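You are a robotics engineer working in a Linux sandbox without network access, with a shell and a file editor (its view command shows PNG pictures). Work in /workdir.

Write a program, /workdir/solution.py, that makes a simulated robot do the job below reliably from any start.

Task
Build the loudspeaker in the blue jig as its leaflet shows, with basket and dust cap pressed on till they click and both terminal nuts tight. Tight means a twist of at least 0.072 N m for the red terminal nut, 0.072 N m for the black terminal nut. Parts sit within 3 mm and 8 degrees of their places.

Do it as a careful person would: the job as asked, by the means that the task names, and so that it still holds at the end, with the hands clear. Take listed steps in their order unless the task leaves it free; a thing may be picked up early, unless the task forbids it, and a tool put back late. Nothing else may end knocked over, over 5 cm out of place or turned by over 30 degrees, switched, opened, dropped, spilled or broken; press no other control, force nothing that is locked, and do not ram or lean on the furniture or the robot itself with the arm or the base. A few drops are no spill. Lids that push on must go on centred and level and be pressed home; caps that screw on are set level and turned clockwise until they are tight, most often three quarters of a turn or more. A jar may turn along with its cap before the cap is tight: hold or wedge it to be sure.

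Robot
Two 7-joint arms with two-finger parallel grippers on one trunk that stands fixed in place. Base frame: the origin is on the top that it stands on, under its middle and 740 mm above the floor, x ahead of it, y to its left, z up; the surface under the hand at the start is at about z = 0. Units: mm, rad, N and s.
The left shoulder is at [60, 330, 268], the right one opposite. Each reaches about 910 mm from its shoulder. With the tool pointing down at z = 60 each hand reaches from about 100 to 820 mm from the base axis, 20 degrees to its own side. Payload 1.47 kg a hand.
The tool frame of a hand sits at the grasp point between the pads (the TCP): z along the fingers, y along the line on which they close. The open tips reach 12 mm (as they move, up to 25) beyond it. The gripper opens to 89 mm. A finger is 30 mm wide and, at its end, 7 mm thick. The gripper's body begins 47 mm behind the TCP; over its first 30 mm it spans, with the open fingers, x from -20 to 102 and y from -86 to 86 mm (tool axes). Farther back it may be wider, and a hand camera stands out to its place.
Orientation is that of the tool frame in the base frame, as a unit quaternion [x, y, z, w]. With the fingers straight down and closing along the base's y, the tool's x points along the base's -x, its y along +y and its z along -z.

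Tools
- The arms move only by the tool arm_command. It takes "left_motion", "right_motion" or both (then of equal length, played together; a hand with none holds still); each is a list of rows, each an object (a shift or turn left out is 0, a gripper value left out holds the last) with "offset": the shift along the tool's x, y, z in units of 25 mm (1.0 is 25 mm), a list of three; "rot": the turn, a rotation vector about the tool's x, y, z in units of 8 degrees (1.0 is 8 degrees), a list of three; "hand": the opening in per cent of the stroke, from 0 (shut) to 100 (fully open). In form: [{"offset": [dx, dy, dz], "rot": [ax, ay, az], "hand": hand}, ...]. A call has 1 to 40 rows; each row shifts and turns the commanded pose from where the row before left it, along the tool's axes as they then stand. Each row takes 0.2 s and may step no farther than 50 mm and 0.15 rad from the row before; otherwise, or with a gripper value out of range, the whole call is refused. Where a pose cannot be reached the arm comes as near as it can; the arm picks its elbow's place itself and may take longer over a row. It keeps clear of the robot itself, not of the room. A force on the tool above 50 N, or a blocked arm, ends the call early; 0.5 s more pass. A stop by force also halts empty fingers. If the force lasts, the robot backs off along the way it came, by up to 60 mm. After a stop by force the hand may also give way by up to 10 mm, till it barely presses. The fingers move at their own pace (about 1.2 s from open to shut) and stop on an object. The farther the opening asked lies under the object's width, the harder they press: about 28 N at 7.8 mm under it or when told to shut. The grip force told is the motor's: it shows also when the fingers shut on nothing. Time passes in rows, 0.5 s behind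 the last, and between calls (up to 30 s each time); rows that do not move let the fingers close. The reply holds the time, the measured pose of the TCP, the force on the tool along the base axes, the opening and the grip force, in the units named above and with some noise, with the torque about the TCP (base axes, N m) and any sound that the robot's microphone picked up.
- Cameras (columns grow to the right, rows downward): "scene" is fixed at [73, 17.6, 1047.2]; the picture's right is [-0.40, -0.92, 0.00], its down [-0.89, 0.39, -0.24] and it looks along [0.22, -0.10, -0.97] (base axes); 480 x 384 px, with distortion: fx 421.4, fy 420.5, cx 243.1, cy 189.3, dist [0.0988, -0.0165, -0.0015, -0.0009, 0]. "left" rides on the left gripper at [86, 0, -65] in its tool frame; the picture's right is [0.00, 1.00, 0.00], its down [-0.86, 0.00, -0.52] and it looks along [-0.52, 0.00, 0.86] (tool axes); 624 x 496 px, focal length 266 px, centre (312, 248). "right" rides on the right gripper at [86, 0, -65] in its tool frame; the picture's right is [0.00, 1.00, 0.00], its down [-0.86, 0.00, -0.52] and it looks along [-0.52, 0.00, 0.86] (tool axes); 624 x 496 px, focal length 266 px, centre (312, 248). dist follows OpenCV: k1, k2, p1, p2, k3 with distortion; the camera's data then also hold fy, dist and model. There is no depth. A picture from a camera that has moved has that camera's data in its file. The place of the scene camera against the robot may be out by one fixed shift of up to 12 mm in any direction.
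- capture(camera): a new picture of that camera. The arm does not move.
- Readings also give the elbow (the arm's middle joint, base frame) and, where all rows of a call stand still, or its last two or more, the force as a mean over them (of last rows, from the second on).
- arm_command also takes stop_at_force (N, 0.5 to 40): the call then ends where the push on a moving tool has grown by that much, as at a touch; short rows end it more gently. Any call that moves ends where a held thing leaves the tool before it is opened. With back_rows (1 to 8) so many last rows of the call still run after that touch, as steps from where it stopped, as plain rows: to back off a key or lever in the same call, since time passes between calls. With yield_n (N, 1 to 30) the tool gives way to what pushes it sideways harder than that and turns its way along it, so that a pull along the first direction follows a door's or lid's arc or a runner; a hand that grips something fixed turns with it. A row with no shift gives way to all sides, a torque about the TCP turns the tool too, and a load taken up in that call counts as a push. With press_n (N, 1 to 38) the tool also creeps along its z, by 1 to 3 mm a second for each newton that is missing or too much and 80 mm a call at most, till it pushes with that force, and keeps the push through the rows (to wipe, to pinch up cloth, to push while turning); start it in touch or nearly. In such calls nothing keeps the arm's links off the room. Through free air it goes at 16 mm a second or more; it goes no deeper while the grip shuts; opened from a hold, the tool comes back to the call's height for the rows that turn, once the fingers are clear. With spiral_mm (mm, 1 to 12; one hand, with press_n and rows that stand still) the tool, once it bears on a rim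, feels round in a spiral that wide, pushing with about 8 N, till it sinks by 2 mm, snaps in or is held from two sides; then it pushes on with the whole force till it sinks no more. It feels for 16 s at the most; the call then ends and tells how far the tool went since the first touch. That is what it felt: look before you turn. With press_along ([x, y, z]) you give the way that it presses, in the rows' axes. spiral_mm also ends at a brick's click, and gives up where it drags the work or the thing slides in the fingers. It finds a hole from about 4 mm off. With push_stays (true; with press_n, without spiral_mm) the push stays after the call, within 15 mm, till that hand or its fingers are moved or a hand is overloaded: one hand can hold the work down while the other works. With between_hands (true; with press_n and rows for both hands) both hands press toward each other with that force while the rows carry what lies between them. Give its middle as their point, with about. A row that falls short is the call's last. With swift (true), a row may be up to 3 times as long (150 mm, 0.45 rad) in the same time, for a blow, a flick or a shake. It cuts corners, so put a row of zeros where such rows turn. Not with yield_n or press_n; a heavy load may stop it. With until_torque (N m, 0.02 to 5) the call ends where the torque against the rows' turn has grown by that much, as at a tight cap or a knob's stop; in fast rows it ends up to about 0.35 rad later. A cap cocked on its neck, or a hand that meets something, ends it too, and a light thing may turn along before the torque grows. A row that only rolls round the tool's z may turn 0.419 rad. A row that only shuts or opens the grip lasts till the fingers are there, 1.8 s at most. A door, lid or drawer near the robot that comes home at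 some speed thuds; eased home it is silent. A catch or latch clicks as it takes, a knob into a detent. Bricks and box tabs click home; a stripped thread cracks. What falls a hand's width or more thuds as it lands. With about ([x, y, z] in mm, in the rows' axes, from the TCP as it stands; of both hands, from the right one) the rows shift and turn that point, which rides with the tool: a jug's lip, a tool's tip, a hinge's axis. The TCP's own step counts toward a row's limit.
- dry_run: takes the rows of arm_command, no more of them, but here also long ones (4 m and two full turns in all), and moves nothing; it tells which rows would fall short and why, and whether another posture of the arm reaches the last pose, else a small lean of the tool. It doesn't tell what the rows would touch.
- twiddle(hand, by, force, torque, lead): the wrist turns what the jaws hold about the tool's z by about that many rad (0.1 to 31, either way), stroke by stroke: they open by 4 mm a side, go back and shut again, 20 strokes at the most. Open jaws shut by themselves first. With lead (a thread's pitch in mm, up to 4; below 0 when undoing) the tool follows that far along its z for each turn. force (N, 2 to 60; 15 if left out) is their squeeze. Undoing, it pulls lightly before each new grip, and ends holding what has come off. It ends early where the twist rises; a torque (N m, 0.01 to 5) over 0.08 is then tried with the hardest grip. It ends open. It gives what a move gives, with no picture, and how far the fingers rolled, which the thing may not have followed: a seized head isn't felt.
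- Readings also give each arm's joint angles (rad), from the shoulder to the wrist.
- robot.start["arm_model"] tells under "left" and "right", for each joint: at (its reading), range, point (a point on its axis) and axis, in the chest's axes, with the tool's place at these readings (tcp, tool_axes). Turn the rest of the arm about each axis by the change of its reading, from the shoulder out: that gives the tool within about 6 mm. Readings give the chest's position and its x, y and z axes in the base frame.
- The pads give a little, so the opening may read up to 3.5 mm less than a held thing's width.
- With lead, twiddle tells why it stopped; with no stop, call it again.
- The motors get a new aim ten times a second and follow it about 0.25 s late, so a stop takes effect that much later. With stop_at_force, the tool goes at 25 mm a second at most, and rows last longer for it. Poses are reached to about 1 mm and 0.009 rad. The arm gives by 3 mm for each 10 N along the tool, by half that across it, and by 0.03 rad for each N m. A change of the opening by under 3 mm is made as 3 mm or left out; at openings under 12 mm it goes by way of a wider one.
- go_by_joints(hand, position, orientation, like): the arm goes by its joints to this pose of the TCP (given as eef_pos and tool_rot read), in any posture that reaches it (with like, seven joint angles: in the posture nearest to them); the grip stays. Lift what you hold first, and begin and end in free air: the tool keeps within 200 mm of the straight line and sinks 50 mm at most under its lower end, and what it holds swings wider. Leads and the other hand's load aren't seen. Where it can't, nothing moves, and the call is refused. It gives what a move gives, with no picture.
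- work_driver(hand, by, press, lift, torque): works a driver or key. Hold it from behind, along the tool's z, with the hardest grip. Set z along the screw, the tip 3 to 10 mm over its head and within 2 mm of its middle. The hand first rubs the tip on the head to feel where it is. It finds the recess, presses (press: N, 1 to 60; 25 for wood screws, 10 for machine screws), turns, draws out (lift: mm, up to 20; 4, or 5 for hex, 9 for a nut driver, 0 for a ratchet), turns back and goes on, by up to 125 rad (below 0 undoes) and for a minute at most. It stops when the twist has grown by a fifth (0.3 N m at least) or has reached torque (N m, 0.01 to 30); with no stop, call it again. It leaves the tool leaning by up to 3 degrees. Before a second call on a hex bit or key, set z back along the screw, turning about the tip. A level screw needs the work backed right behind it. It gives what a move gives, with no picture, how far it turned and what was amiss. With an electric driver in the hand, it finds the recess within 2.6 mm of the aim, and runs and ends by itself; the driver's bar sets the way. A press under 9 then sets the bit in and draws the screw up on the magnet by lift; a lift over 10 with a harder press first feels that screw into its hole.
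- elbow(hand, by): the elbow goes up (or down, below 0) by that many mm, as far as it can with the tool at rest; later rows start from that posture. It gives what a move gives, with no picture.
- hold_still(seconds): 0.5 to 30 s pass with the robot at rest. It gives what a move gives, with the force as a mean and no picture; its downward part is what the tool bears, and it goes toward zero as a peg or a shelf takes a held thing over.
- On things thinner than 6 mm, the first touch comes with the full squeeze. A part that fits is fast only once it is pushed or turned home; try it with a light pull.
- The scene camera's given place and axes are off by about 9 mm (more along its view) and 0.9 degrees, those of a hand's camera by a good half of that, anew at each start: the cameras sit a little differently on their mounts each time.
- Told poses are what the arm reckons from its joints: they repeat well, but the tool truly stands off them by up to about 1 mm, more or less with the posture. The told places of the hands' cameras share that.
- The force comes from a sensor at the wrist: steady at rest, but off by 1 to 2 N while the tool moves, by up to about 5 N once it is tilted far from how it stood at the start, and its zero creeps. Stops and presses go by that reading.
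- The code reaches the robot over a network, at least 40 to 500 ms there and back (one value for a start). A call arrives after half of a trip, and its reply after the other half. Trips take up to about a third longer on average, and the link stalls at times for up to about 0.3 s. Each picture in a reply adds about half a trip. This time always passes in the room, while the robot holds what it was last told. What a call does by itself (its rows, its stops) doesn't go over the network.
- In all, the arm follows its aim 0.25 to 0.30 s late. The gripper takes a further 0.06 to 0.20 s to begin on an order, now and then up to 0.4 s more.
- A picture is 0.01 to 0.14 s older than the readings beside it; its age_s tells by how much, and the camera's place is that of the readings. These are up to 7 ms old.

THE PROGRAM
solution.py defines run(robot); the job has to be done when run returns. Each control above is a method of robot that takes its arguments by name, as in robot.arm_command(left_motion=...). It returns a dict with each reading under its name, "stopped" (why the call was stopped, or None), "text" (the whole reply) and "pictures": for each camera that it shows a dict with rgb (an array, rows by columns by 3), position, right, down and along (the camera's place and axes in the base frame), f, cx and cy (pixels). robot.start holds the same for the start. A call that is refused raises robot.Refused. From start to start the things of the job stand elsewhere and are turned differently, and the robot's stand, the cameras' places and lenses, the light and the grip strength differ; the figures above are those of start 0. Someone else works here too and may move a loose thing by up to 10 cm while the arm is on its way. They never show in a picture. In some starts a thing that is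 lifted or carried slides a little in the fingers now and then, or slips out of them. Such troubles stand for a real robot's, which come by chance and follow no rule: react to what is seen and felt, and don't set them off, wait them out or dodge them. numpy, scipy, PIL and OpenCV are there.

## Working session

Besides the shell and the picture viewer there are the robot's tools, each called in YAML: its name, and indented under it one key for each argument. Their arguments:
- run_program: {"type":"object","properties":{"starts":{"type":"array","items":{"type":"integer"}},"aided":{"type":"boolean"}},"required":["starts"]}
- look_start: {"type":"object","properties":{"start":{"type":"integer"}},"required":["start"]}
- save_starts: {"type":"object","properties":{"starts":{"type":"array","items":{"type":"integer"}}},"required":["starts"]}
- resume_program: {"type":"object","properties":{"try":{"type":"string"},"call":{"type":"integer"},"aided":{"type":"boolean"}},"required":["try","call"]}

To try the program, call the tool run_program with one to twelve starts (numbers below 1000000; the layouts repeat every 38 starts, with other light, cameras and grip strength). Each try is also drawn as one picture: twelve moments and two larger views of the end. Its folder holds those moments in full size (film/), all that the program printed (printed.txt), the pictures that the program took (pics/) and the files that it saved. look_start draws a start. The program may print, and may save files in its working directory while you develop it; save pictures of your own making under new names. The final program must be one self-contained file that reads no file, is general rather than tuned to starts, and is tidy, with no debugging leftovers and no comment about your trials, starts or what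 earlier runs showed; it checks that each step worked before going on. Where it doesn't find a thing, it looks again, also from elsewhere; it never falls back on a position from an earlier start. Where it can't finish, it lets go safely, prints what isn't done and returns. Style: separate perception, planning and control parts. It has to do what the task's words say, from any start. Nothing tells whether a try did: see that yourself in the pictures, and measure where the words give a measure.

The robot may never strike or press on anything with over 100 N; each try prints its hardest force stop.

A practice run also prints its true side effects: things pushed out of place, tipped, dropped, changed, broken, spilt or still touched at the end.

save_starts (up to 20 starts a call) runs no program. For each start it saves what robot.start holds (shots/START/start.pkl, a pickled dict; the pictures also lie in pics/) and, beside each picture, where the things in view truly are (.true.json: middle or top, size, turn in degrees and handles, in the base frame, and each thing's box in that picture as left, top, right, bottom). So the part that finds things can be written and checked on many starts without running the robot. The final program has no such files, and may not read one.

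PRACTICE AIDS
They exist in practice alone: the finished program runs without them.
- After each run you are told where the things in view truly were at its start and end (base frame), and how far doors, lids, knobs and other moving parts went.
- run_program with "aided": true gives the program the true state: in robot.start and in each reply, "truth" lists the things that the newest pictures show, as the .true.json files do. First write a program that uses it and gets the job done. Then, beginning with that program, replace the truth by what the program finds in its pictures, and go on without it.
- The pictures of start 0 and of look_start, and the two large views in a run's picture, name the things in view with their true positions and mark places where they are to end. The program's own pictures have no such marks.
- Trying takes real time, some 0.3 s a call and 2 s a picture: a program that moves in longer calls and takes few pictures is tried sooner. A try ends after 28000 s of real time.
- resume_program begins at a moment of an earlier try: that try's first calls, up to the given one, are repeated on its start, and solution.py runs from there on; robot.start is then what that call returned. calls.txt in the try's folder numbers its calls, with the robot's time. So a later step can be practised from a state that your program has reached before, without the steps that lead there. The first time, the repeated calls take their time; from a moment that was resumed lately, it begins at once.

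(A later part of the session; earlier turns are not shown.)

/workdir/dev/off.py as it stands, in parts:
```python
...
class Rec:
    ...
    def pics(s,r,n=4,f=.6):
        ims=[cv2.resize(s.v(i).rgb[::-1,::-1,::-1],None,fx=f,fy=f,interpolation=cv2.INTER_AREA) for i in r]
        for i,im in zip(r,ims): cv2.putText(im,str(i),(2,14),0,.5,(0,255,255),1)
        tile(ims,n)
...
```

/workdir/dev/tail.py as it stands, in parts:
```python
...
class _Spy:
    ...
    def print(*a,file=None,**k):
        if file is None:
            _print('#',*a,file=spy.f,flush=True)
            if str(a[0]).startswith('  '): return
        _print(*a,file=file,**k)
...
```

```bash
cd /workdir && cat src/e_*.py && sed -n 95,254p src/c_*.py
```

```text
STOCK = [POLE_PLATE, COPPER_RING, MAGNET, TOP_PLATE, BASKET, *COLLARS.values(), *NUTS.values(), SPIDER, CONE,
         DUST_CAP, *[GASKET] * 4, CONE_STAND]
TALL = (CONE, BASKET, JIG)


class Scene:
    """What is known of the room and of the things in it: those that lie loose, are built in (by step) or are held."""

    TABLE_BACK, KIT_WIDTH = -50.0, 800.0

    def __init__(self):
        self.wall, self.jig, self.leaflet = -1500.0, None, None
        self.loose, self.built, self.load = [], {}, None
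        self.disturbed = set()

    @property
    def front(self):
        """The x of the wall ahead, which the leaflet stands against."""
        return self.leaflet.place[0] + 205 if self.leaflet else 630.0

    def area(self, middle=None, reach=0.0):
        """Two corners of the table that the kit lies on, or of the part of it round a place."""
        corners = np.array([[self.TABLE_BACK, self.wall], [self.front, self.wall + self.KIT_WIDTH]])
        if middle is None:
            return corners
        return np.clip([middle[:2] - reach, middle[:2] + reach], corners[0], corners[1] + [0, 100])

    def furniture(self, wary=True):
        """What the arm must keep off. Until the leaflet is found, being wary adds all places where it might stand."""
        blocks = [Box('wall', (-1000, -2000, -100), (2000, self.wall, 2000)),
                  Box('wall', (self.front, -2000, -100), (2000, 2000, 2000)), *LEFT_ARM_PARKED, *MAST]
        if self.leaflet:
            pose, half = self.leaflet.pose, 211
        elif wary:
            pose, half = shift(self.jig.place[0] + 130 if self.jig else 400), 1500
        else:
            return blocks
        return [*blocks, Box('paper', (-1, -half, -200), (328, half, 2), pose @ turn(y=-54))]

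    def in_sight(self, sight, points):
        """Whether neither the fingers, nor the room, nor the robot's base hide some points."""
        seen = sight.shows(points, 2)
        for block in self.furniture(wary=False) + [RIGHT_COLUMN, RIGHT_FOOT]:
            seen[seen] = ~block.hides(sight.eye, points[seen], 0)
        return seen

    def things(self):
        return [thing for thing in [self.jig, *self.parts()] if thing]

    def parts(self):
        return [*self.built.values(), *self.loose]

    def around(self, thing):
        """The other things that may hide some of a thing."""
        return [other for other in self.things() if other is not thing
                and apart(other.pose, thing.pose) < other.shape.radius + thing.shape.radius + 2 * other.shape.height]

    def overhanging(self, thing, floor):
        """The loose things that reach over a thing, above some height."""
        plan = cKDTree(thing.skin()[:, :2])
        return [other for other in self.loose if other is not thing and other.shape is not CONE_STAND
                and (plan.query(other.skin()[other.skin()[:, 2] > floor, :2])[0] < 4).any()]

    def missing(self):
        return list(Counter(STOCK) - Counter(thing.shape for thing in [*self.parts(), self.load] if thing))

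    def forget_moved(self, views, kept=None):
        """Forgets the loose things that some new views no longer show in their places, and gives them."""
        moved = []
        for thing in [thing for thing in self.loose if thing is not kept]:
            others = self.around(thing)
            near = [view for view in best_views(thing, views, self, others, 2) if length(view.eye - thing.middle) < 360]
            if near and paint_match(thing, near, others) < 0.5 and examine(thing, near, self, others)[1] < 0.3:
                print('  forget', thing.shape, thing.place.round())  # DEV
                NOTE('forget', thing, near, others)  # DEV
                self.loose.remove(thing)
                moved.append(thing)
        return moved

    def discover(self, views, area):
        """Looks in some views for the things that are missing; first for those that may hide others."""
        for tall in (True, False):
            shapes = [shape for shape in self.missing() if (shape in TALL) == tall]
            if not shapes:
                continue
            chart = Chart(views, self, *area, [thing for thing in self.things() if thing.shape in (CONE, BASKET)])
            matches = []
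            for shape in shapes:
                count = 3 + 2 * STOCK.count(shape)
                for thing in cone_candidates(chart, self) if shape is CONE else chart.candidates(shape, count):
                    hiders = [other for other in self.around(thing) if other.shape in TALL]
                    matches.append(examine(thing, views, self, hiders, 4, *leeway(thing)))
            self.admit(matches)

    def discover_stray(self, shape, views, area, guesses=()):
        """Looks in some views for a part that has fallen: at some likely poses, and then anywhere in an area."""
        for candidates in ([Thing(shape, pose) for pose in guesses], stray_candidates(shape, views, self, area)):
            if shape in self.missing():
                self.admit([examine(thing, views, self, self.around(thing), 3, 3, 12) for thing in candidates])

    def measure(self, thing, views):
        """Fits a loose thing to some close views. One that may have fallen is tried in each way that it could rest."""
        guesses = resting_poses(thing)
        if thing.shape in self.disturbed and thing.shape not in (*REVERSIBLE, *TALL):
            guesses += [guess.turned_over() for guess in guesses]
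        fits = [examine(guess, views, self, self.around(thing), 4, *leeway(guess)) for guess in guesses]
        if len(fits) > 1: print('  either way', *[np.round([tilt_of(t.pose), t.lowest, m], 2) for t, m in fits])  # DEV
        return max(fits, key=lambda fit: plausibility(*fit, views, self.around(thing)))

    def has_room_for(self, thing):
        blocks = [*self.furniture(wary=False), RIGHT_FOOT, RIGHT_COLUMN]
        return (all((block.distance(thing.skin()) < -3).mean() < 0.15 for block in blocks)
                and not any(map(thing.overlaps, self.parts())))

    def admit(self, matches):
        """Takes in the missing things that match the pictures best."""
        for thing, match in sorted(matches, key=lambda pair: -pair[1]):
            if match > GOOD_MATCH and thing.shape in self.missing() and self.has_room_for(thing):
                self.loose.append(simplest(thing))
                print('  found', thing.shape, thing.place.round(), round(tilt_of(thing.pose)), round(match, 2))  # DEV


def simplest(thing):
    """The same thing: top up if its faces are alike, with its y level if it is round, and flat if it seems to lie so."""
    if thing.shape in REVERSIBLE and thing.pose[2, 2] < 0:
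        thing = thing.turned_over()
    thing = Thing(thing.shape, thing.pose @ turn(z=thing.shape.round * heading(thing.pose[2])))
    level = Thing(thing.shape, flat(*thing.middle[:2], 0, 0 if thing.shape.round else yaw_of(thing.pose)))
    if thing.shape is CONE or length(thing.pose[2, :2]) > 0.14 or thing.highest > thing.shape.height + 2.5:
        return thing
    return level if thing.pose[2, 2] > 0 else level.turned_over()


def levelled(thing, height):
    """The pose of a nearly upright thing, if it is known to stand level at some height."""
    return flat(*thing.middle[:2], height, yaw_of(thing.pose))


def leeway(thing):
    """By how much the height and the tilt of a loose thing may differ from what is expected."""
    lies_flat = thing.shape is not CONE and length(thing.pose[2, :2]) < 1e-3 and thing.lowest < 3
    return (0.5, 0.0) if lies_flat else (4.0, 6.0)


            self.camera.table_hue = np.median(hues[hues[:, 0] < np.percentile(hues[:, 0], 20) + 0.05], 0)
        tints[..., :2] -= self.camera.table_hue
        small = cv2.resize(tints, None, fx=1 / 8, fy=1 / 8, interpolation=cv2.INTER_AREA)
        blue, green, bright = cv2.split(small)
        wide = local_mean(small, np.hypot(blue, green) < 0.07, 15, UP * bright.mean(), 1e-3)
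        shade = np.clip(wide[..., 2] - bright, 0, None)
        table = (np.hypot(blue - 0.16 * shade, green) < 0.06) & (shade < 0.66)
        return tints - cv2.resize(local_mean(small, table, 3, wide, 0.1), tints.shape[1::-1])


def unhidden(view, points, others):
    """Whether a view shows these points, with some other things about."""
    seen = view.shows(points)
    for other in others:
        doubtful = np.flatnonzero(seen & other.may_meet(view.eye, unit(points - view.eye)))
        if len(doubtful):
            back = inverse(other.pose)
            depth = other.shape.trace(carry(back, view.eye), carry(back, points[doubtful]))[1]
            seen[doubtful] = depth > length(points[doubtful] - view.eye) - 2
    return seen


class Outline:
    """The edges of a thing that one view should show, and where the picture has them."""

    CREASE_WEIGHT = 0.25

    def __init__(self, view, points, along, weights, share=1.0):
        self.view, self.points, self.along, self.weights, self.share = view, points, along, weights, share
        self.targets = self.normals = self.found = None

    @classmethod
    def of(cls, thing, view, others=()):
        points, along, bold = thing.shape.visible_edges(carry(inverse(thing.pose), view.eye))
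        seen = unhidden(view, carry(thing.pose, points), others)
        weights = np.where(bold, 1.0, cls.CREASE_WEIGHT)
        return cls(view, points[seen], along[seen], weights[seen], (seen & bold).sum() / max(bold.sum(), 1))

    def drawn(self, pose):
        """The pixels of the edge points, and the edges' normals there."""
        pixels = self.view.project(carry(pose, self.points))
        along = unit(self.view.project(carry(pose, self.points + 0.1 * self.along)) - pixels)
        return pixels, along[:, ::-1] * [-1, 1]

    def agreement(self, pose, shifts):
        """For each shift of the pose, how well each edge point lies along an edge of the picture."""
        pixels = self.view.project(carry(pose, self.points) + shifts[:, None])
        return (sample(self.view.edges, pixels) * doubled(self.drawn(pose)[1])).sum(-1)

    def snap(self, pose, reach):
        """Finds, for each edge point, the picture's edge within so many pixels across it."""
        pixels, self.normals = self.drawn(pose)
        steps = np.arange(-reach - 1, reach + 1.1, 0.5)
        tones = sample(self.view.tones, pixels[:, None] + self.normals[:, None] * steps[:, None])
        slopes, steps = length(tones[:, 2:] - tones[:, :-2]), steps[2:-2]
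        before, here, after = slopes[:, :-2], slopes[:, 1:-1], slopes[:, 2:]
        peaks = (here >= before) & (here > after) & (here > 2.2 * self.view.grain)
        rows, best = np.arange(len(pixels)), (peaks * np.sqrt(here) * np.exp(-(steps / reach) ** 2)).argmax(1)
        before, here, after = before[rows, best], here[rows, best], after[rows, best]
        offsets = steps[best] + 0.25 * (after - before) / np.maximum(2 * here - before - after, 1e-6)
        self.found = peaks[rows, best]
        self.targets = pixels + self.normals * (offsets * self.found)[:, None]

    def misses(self, pose):
        return ((self.view.project(carry(pose, self.points)) - self.targets) * self.normals).sum(1)

    def support(self, pose, weight=1.0):
        """The share of the bold edges, or of those with another weight, that the picture bears out."""
        self.snap(pose, 1.5)
        met = self.found & (np.abs(self.misses(pose)) < 1.2) & (self.agreement(pose, np.zeros((1, 3)))[0] > 0.2)
        return met[self.weights == weight].sum() / max((self.weights == weight).sum(), 1)


def outlines_of(thing, views, others=(), least=0.2):
    views = [view for view in views if view.frames(thing.skin()[::7]).mean() > least]
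    return [outline for outline in (Outline.of(thing, view, others) for view in views) if outline.share > least]


def settle(outlines, poses_for, slack, reaches):
    """Finds the values for which poses_for(values) puts the outlines on the pictures' edges.

    Slack tells how far each value is expected to lie from zero; with none it is held there.
    """
    slack = np.asarray(slack, float)
    values, free = np.zeros(len(slack)), np.flatnonzero(slack)

    def misses(trial):
        return np.concatenate([outline.misses(pose) for outline, pose in zip(outlines, poses_for(trial))])

    for reach in reaches:
        for outline, pose in zip(outlines, poses_for(values)):
            outline.snap(pose, reach)
        trust = np.concatenate([o.weights * o.found * min(1.0, 80 / o.weights.sum()) for o in outlines])
        base = misses(values)
        slopes = np.stack([(misses(values + 0.01 * np.eye(len(slack))[i]) - base) / 0.01 for i in free], 1)
        step = np.zeros(len(free))
        for _ in range(5):
            weighted = slopes.T * (trust / (1 + ((base + slopes @ step) / (0.3 * reach)) ** 2))
            step = -np.linalg.solve(weighted @ slopes + np.diag(slack[free] ** -2),
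                                    weighted @ base + values[free] / slack[free] ** 2)
        values[free] += step
    return values


def search(outlines, pose, span, pitch, turns=(0,)):
    """The level shift, within a span, and the turn at which the outlines agree best with the pictures."""
    steps = np.arange(-span, span + pitch / 2, pitch)
    shifts = np.array([(x, y, 0) for x in steps for y in steps])
    poses = [nudged(pose, [0, 0, 0, 0, 0, angle]) for angle in turns]
    scores = np.array([sum(o.agreement(turned, shifts) @ o.weights for o in outlines) for turned in poses])
    best_turn, best_shift = np.unravel_index(scores.argmax(), scores.shape)
    return shift(*shifts[best_shift]) @ poses[best_turn]


def refine(thing, views, others=(), span=0.0, rise=0.5, tilt=0.0, reaches=(3, 2, 1.5, 1.5)):
    """Fits a thing to some views. Gives the fitted thing and the share of its outline that they bear out.

    Span is how far to search sideways; rise and tilt are how much its height and its tilt may be out.
    """
    outlines, turnable = outlines_of(thing, views, others), not thing.shape.round or abs(thing.pose[2, 2]) < 0.7
    if outlines and span:
        turns = np.degrees(np.linspace(-span, span, 7) / 60) if turnable else [0]
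        thing = Thing(thing.shape, search(outlines, thing.pose, span, max(1.0, span / 7), turns))
        outlines = outlines_of(thing, views, others) if span > 4 else outlines
    if not outlines:
        return thing, 0.0

    def fit_from(start):
        step = settle(outlines, lambda values: [nudged(start, values)] * len(outlines),
                      [3, 3, rise, tilt, tilt, 4 * turnable], reaches)
        supports = [outline.support(nudged(start, step)) for outline in outlines]
        return Thing(thing.shape, nudged(start, step)), np.average(supports, weights=[o.share for o in outlines])

    fit = fit_from(thing.pose)
    if thing.shape is GASKET and span:
        fit = fit_from(fit[0].pose @ along_arc(arc_offset(fit[0], [outline.view for outline in outlines], others)))
    return fit


def arc_offset(gasket, views, others):
    """How far a gasket segment lies on along its arc, judged by where its tint ends. Its edges hardly tell that."""
    angles, offsets = np.arange(20, 60.1, 0.5), np.arange(-10, 10.1, 0.5)
    scores = -0.2 * np.abs(offsets)
    for view, side in itertools.product(views, (1, -1)):
        track = GASKET_RADIUS * (toward(side * angles) - toward(0.0)) + (GASKET.height - 0.5) * UP
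        seen = unhidden(view, carry(gasket.pose, track), others)
        tints = sample(view.tints, view.project(carry(gasket.pose, track))) / [0.08, 0.08, 0.4]
        alike = np.exp(-length(tints - np.median(tints[(angles > 26) & (angles < 34)], 0)) ** 2)
        if seen[(angles > 26) & (angles < 48)].all() and alike[angles < 32].mean() > 0.7:
            met = GASKET.trace(carry(inverse(gasket.pose), view.eye), track)[0] != ''
            weights = np.where(angles <= 40, 1, met / 2)
            scores += np.correlate(np.pad(seen * (alike - 0.5), len(offsets) // 2), weights)[::side]
    return offsets[scores.argmax()]


def best_of(fits):
    return max(fits, key=lambda fit: fit[1])


def calibrate(camera, things, views, reaches):
```

```bash
cd /workdir && ./lg 031_start92 303 338 230; cat > /tmp/g.py <<'E'
exec(open('/workdir/dev/off.py').read())
R=Rec('031_start92')
idx=[i for i,p in enumerate(R.shots) if 300<=p['call']<=345]
print([(i,R.shots[i]['call']) for i in idx])
R.pics(idx[:8],4,.7)
E
python3 /tmp/g.py; grep -n "def sliding" -A22 src/d_*.py
```

```text
#   locate red nut [ 471.3 -220.1    0.1] 0.94
304 ac {(3,{[-0.0,0.01,1.092],}),'stop_at_force': 5.0} -> 490.8 [470.4,-220.1,32.0] [-0.4,-0.6,0.1] [0.1,-0.06,0.0] 32.8 0.0 []
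305 ac {(1,{'hand': 0.0})} -> 492.1 [470.3,-220.1,32.1] [-0.2,-0.6,0.4] [0.1,-0.03,-0.01] 20.4 27.5 []
#   down red nut lean 0 20.5 20.4 True [-0.1  0.3  0.2 -0.1 -0.  -0.1]
#   grip [-0.1  0.1  0.   0.  -0.  -0. ] 0.97
308 ac {(6,{[-0.002,0.003,-0.588],})} -> 495.0 [470.3,-220.5,120.6] [-0.7,-0.7,-0.3] [0.1,-0.09,-0.01] 20.4 27.7 []
309 gj {'position': [308.1,-217.05,147.84],} -> 497.2 [308.0,-217.2,148.1] [-0.1,-0.6,0.1] [0.1,-0.01,0.0] 20.4 27.8 []
#   load 20.4 [-1.2  0.1  3.2 -0.9  2.2 -0. ] 1.1
312 ac {(1,{[0.019,-0.008,0.824],}),'stop_at_force': 5.0} -> 499.8 [308.1,-217.1,127.2] [-0.2,-0.9,0.0] [0.13,-0.04,0.0] 20.4 27.8 []
313 ac {(1,{[-0.0,0.0,-0.08],})} -> 500.6 [308.7,-216.5,129.1] [-0.6,-1.0,-0.2] [0.16,-0.1,0.0] 20.4 28.0 []
314 ac {(14,{[0.0,-0.0,0.056],}),'stop_at_force': 3} -> 503.8 [308.6,-216.6,113.9] [-0.1,-0.7,0.5] [0.09,-0.01,0.0] 20.4 28.1 ["stopped in row 13: force's line,as far along as the tool got"]
#   seat [ 0.4 -0.   2.7 -0.   0.   0.1] [-0.1 -0.7  0.5] True
315 ac {(1,{[-0.0,0.0,-0.08],})} -> 504.7 [308.3,-216.7,115.3] [-0.5,-0.6,-1.8] [0.13,0.04,0.0] 20.4 27.9 []
316 ac {(5,{[0.0,-0.0,0.049],}),'stop_at_force': 3} -> 506.3 [308.8,-216.1,113.9] [-0.4,-0.8,0.4] [0.06,-0.02,-0.01] 20.4 27.2 ["stopped in row 5: force's line,as far along as the tool got"]
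#   seat [ 0.6  0.5  2.7  0.1  0.1 -0. ] [-0.4 -0.8  0.4] True
317 ac {(1,{[0.024,0.041,-0.08],})} -> 507.1 [309.2,-217.1,115.2] [-0.5,-0.7,-1.3] [0.15,0.07,-0.01] 20.4 27.9 []
318 ac {(5,{[0.0,-0.0,0.049],}),'stop_at_force': 3} -> 508.5 [309.1,-216.8,114.0] [-1.2,-1.0,0.2] [0.15,-0.05,-0.01] 20.4 27.3 ["stopped in row 4: force's line,as far along as the tool got"]
#   seat [ 0.9 -0.2  2.8  0.1  0.1 -0. ] [-1.2 -1.   0.2] True
319 ac {(1,{[0.024,-0.042,-0.08],})} -> 509.4 [308.6,-216.0,115.1] [-0.5,-3.4,-2.0] [0.06,0.07,0.0] 20.4 27.8 []
320 ac {(5,{[0.0,-0.0,0.05],}),'stop_at_force': 3} -> 510.8 [309.3,-216.1,114.2] [-0.8,-1.4,0.2] [0.07,-0.07,-0.01] 20.4 27.9 ["stopped in row 4: force's line,as far along as the tool got"]
#   seat [ 1.1  0.5  3.   0.1 -0.  -0. ] [-0.8 -1.4  0.2] True
321 ac {(1,{[-0.024,-0.041,-0.08],})} -> 511.6 [307.4,-216.3,115.7] [-0.4,-0.7,-1.6] [0.13,0.03,-0.01] 20.4 27.7 []
322 ac {(5,{[0.0,-0.0,0.052],}),'stop_at_force': 3} -> 512.8 [308.2,-216.0,114.9] [-0.5,-1.4,-0.8] [0.1,-0.08,-0.01] 20.4 27.6 ["stopped in row 3: force's line,as far along as the tool got"]
#   seat [-0.   0.6  3.7 -0.   0.3 -0. ] [-0.5 -1.4 -0.8] True
323 ac {(1,{[-0.048,0.001,-0.08],})} -> 513.7 [307.1,-216.8,116.3] [-0.8,-0.8,-1.7] [0.16,-0.01,-0.01] 20.4 27.6 []
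324 ac {(5,{[0.0,-0.0,0.057],}),'stop_at_force': 3} -> 515.2 [308.0,-216.3,114.2] [-0.8,-0.9,0.7] [0.11,-0.09,0.0] 20.4 27.8 ["stopped in row 5: force's line,as far along as the tool got"]
#   seat [-0.2  0.3  3.   0.1  0.1 -0. ] [-0.8 -0.9  0.7] True
325 ac {(1,{[-0.024,0.042,-0.08],})} -> 516.1 [307.3,-218.0,115.2] [-0.7,-0.2,-1.9] [0.18,0.05,-0.01] 20.4 28.2 []
326 ac {(5,{[0.0,-0.0,0.052],}),'stop_at_force': 3} -> 517.6 [308.3,-217.2,114.1] [-0.4,-0.6,0.2] [0.08,-0.06,0.0] 20.4 28.0 ["stopped in row 4: force's line,as far along as the tool got"]
#   seat [ 0.1 -0.6  2.9  0.1  0.1 -0. ] [-0.4 -0.6  0.2] True
327 ac {(1,{[0.024,0.041,-0.08],})} -> 518.4 [308.3,-218.0,115.3] [-1.2,0.6,-2.3] [0.21,0.03,0.0] 20.4 27.9 []
328 ac {(5,{[0.0,-0.0,0.051],}),'stop_at_force': 3} -> 519.8 [308.9,-217.0,114.2] [-1.2,-0.4,0.6] [0.02,-0.09,-0.01] 20.4 28.2 ["stopped in row 4: force's line,as far along as the tool got"]
#   seat [ 0.7 -0.4  3.   0.1  0.1 -0. ] [-1.2 -0.4  0.6] True
# Trouble: the red nut does not go in.
329 ac {(3,{[0.008,-0.013,-0.447],})} -> 521.1 [308.1,-216.4,148.1] [-0.4,-0.6,-1.8] [0.13,0.06,-0.01] 20.4 28.0 []
330 ac {(1,{[0.0,0.0,0.0],})} -> 522.0 [308.1,-216.5,147.8] [-0.5,-0.7,-2.0] [0.14,0.03,-0.01] 20.4 27.7 []
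331 gj {'position': [269.02,-154.87,120.09],} -> 524.6 [268.6,-155.4,119.4] [-0.3,-0.8,-1.6] [0.02,0.01,0.0] 20.4 27.8 []
#   load 20.4 [ 1.5  0.2  0.  -0.  -0.   0. ] 1.2
334 ac {(3,{[-0.003,-0.003,1.059],}),'stop_at_force': 5.0} -> 527.7 [268.8,-155.3,94.0] [0.1,-0.7,-1.5] [0.0,0.06,-0.01] 20.4 27.6 ["stopped in row 2: force's line,as far along as the tool got"]
#   aside [ 270. -155.   31.] 0 [-0.4 -0.2 61.8  0.1 -0.1  0. ]
335 ac {(1,{'hand': 30.934})} -> 528.7 [269.0,-155.1,94.1] [-0.5,-0.5,0.0] [0.08,-0.08,0.0] 27.5 0.2 []
336 ac {(2,{[-0.0,0.001,-0.524],})} -> 529.8 [268.9,-155.3,120.2] [-0.2,-0.6,0.2] [0.1,-0.03,-0.02] 27.5 0.0 []
#   --- red nut 529.8 336
337 ac {(1,{'hand': 37.683})} -> 532.2 [268.8,-155.4,119.8] [-0.4,-0.6,0.0] [0.09,-0.07,0.0] 33.6 0.0 []
338 gj {'position': [272.95,-150.51,128.79],} -> 535.2 [272.9,-150.6,128.6] [-0.8,-0.7,-0.2] [0.11,-0.12,0.0] 33.6 0.1 []
[(69, 300), (70, 303), (71, 307), (72, 311), (73, 333), (74, 340), (75, 343)]
163:def sliding(held, view):
164-    """Fits a held thing to a view. Gives it, and how far it has moved across the line of sight."""
165-    level, support = refine(held, [view], (), 0, 0.1, 0, (2, 1.5, 1.5))
166-    fitted = best_of([(held, GOOD_MATCH), (level, support + 0.08),
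167-                      refine(held, [view], (), 6, 3, 4, (8, 5, 3, 2, 1.5, 1.5)),
168-                      refine(held, [view], (), 12, 3, 4, (4, 3, 2, 1.5))])[0]
169-    return fitted, np.median(length(np.cross(fitted.skin() - held.skin(), unit(held.skin() - view.eye))))
170-
171-
172-def cone_candidates(chart, scene):
173-    """The cone is top-heavy, so it may stand or lie tipped."""
174-    inside, outside = (np.vstack([radius * toward(np.arange(0.0, 360, 15)) + 45 * UP for radius in radii])
175-                       for radii in ((35, 46, 53), (59, 66)))
176-    blots = cv2.GaussianBlur(chart.painted('black', 38), (0, 0), 18, borderType=cv2.BORDER_CONSTANT)
177-    for place, _, _ in chart.peaks(blots, 0.15)[:3]:
178-        cone = Thing(CONE, flat(*place, 3))
179-        views = best_views(cone, chart.views, scene, (), 8)
180-        if views:
181-            yield paint_search(cone, Traces(['black'], views), (15, 15, 0.5, 30, 30, 0),
182-                               [('black', inside, 1), ('black', outside, -1)])
183-
184-
185-def resting_poses(thing):
```

View /workdir/v/a.jpg

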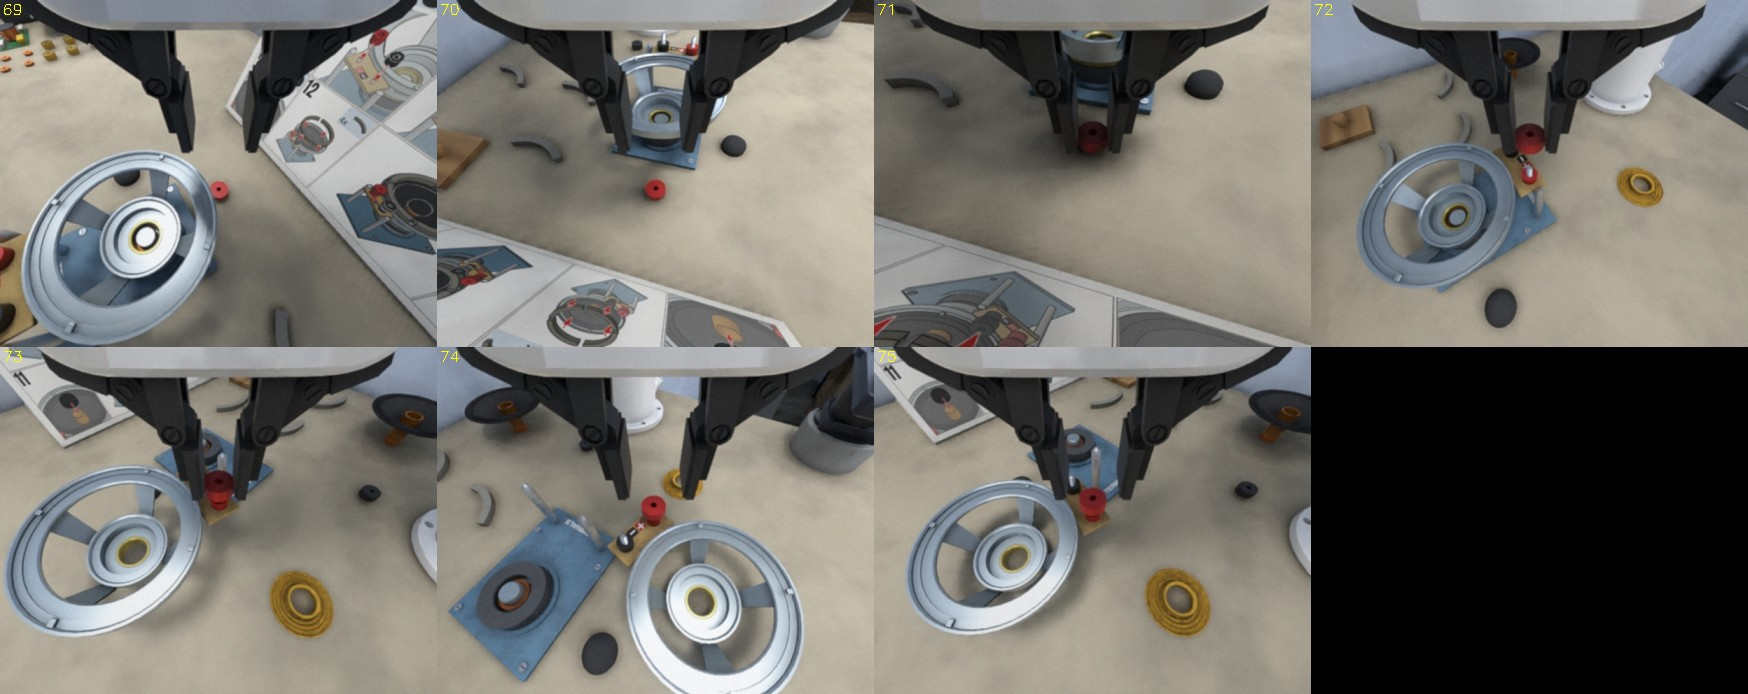

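```bash
cd /workdir && cat > /tmp/s.py <<'E'
import glob,re,numpy as np,collections
np.set_printoptions(precision=1,suppress=True,linewidth=200)
V=lambda s:np.array([float(x) for x in s.split()])
H=collections.defaultdict(list)
for d in sorted(glob.glob('runs/031_*')+glob.glob('runs/028_*')+glob.glob('runs/025_*')):
    if d[-2:] in('77','83','84'): continue
    L=[l[1:].strip() for l in open(d+'/log.txt') if l[0]=='#']
    for i,l in enumerate(L):
        if l.startswith('down'): name=l[5:l.index(' lean')]
        if l.startswith('grip'): g=l
        if l.startswith('load'):
            s=float(l.split()[-1]);H[name].append(s)
            if s>0.75: print(d[5:],name,'|',re.sub(r' +',' ',g),'|',re.sub(r' +',' ',l),'|',re.sub(r' +',' ',' / '.join(x[:48] for x in L[i+1:i+3])))
for k,v in H.items(): print(k,np.sort(v))
E
python3 /tmp/s.py
```

```text
Traceback (most recent call last):
  File "/tmp/s.py", line 13, in <module>
    if s>0.75: print(d[5:],name,'|',re.sub(r' +',' ',g),'|',re.sub(r' +',' ',l),'|',re.sub(r' +',' ',' / '.join(x[:48] for x in L[i+1:i+3])))
                                                     ^
NameError: name 'g' is not defined
```

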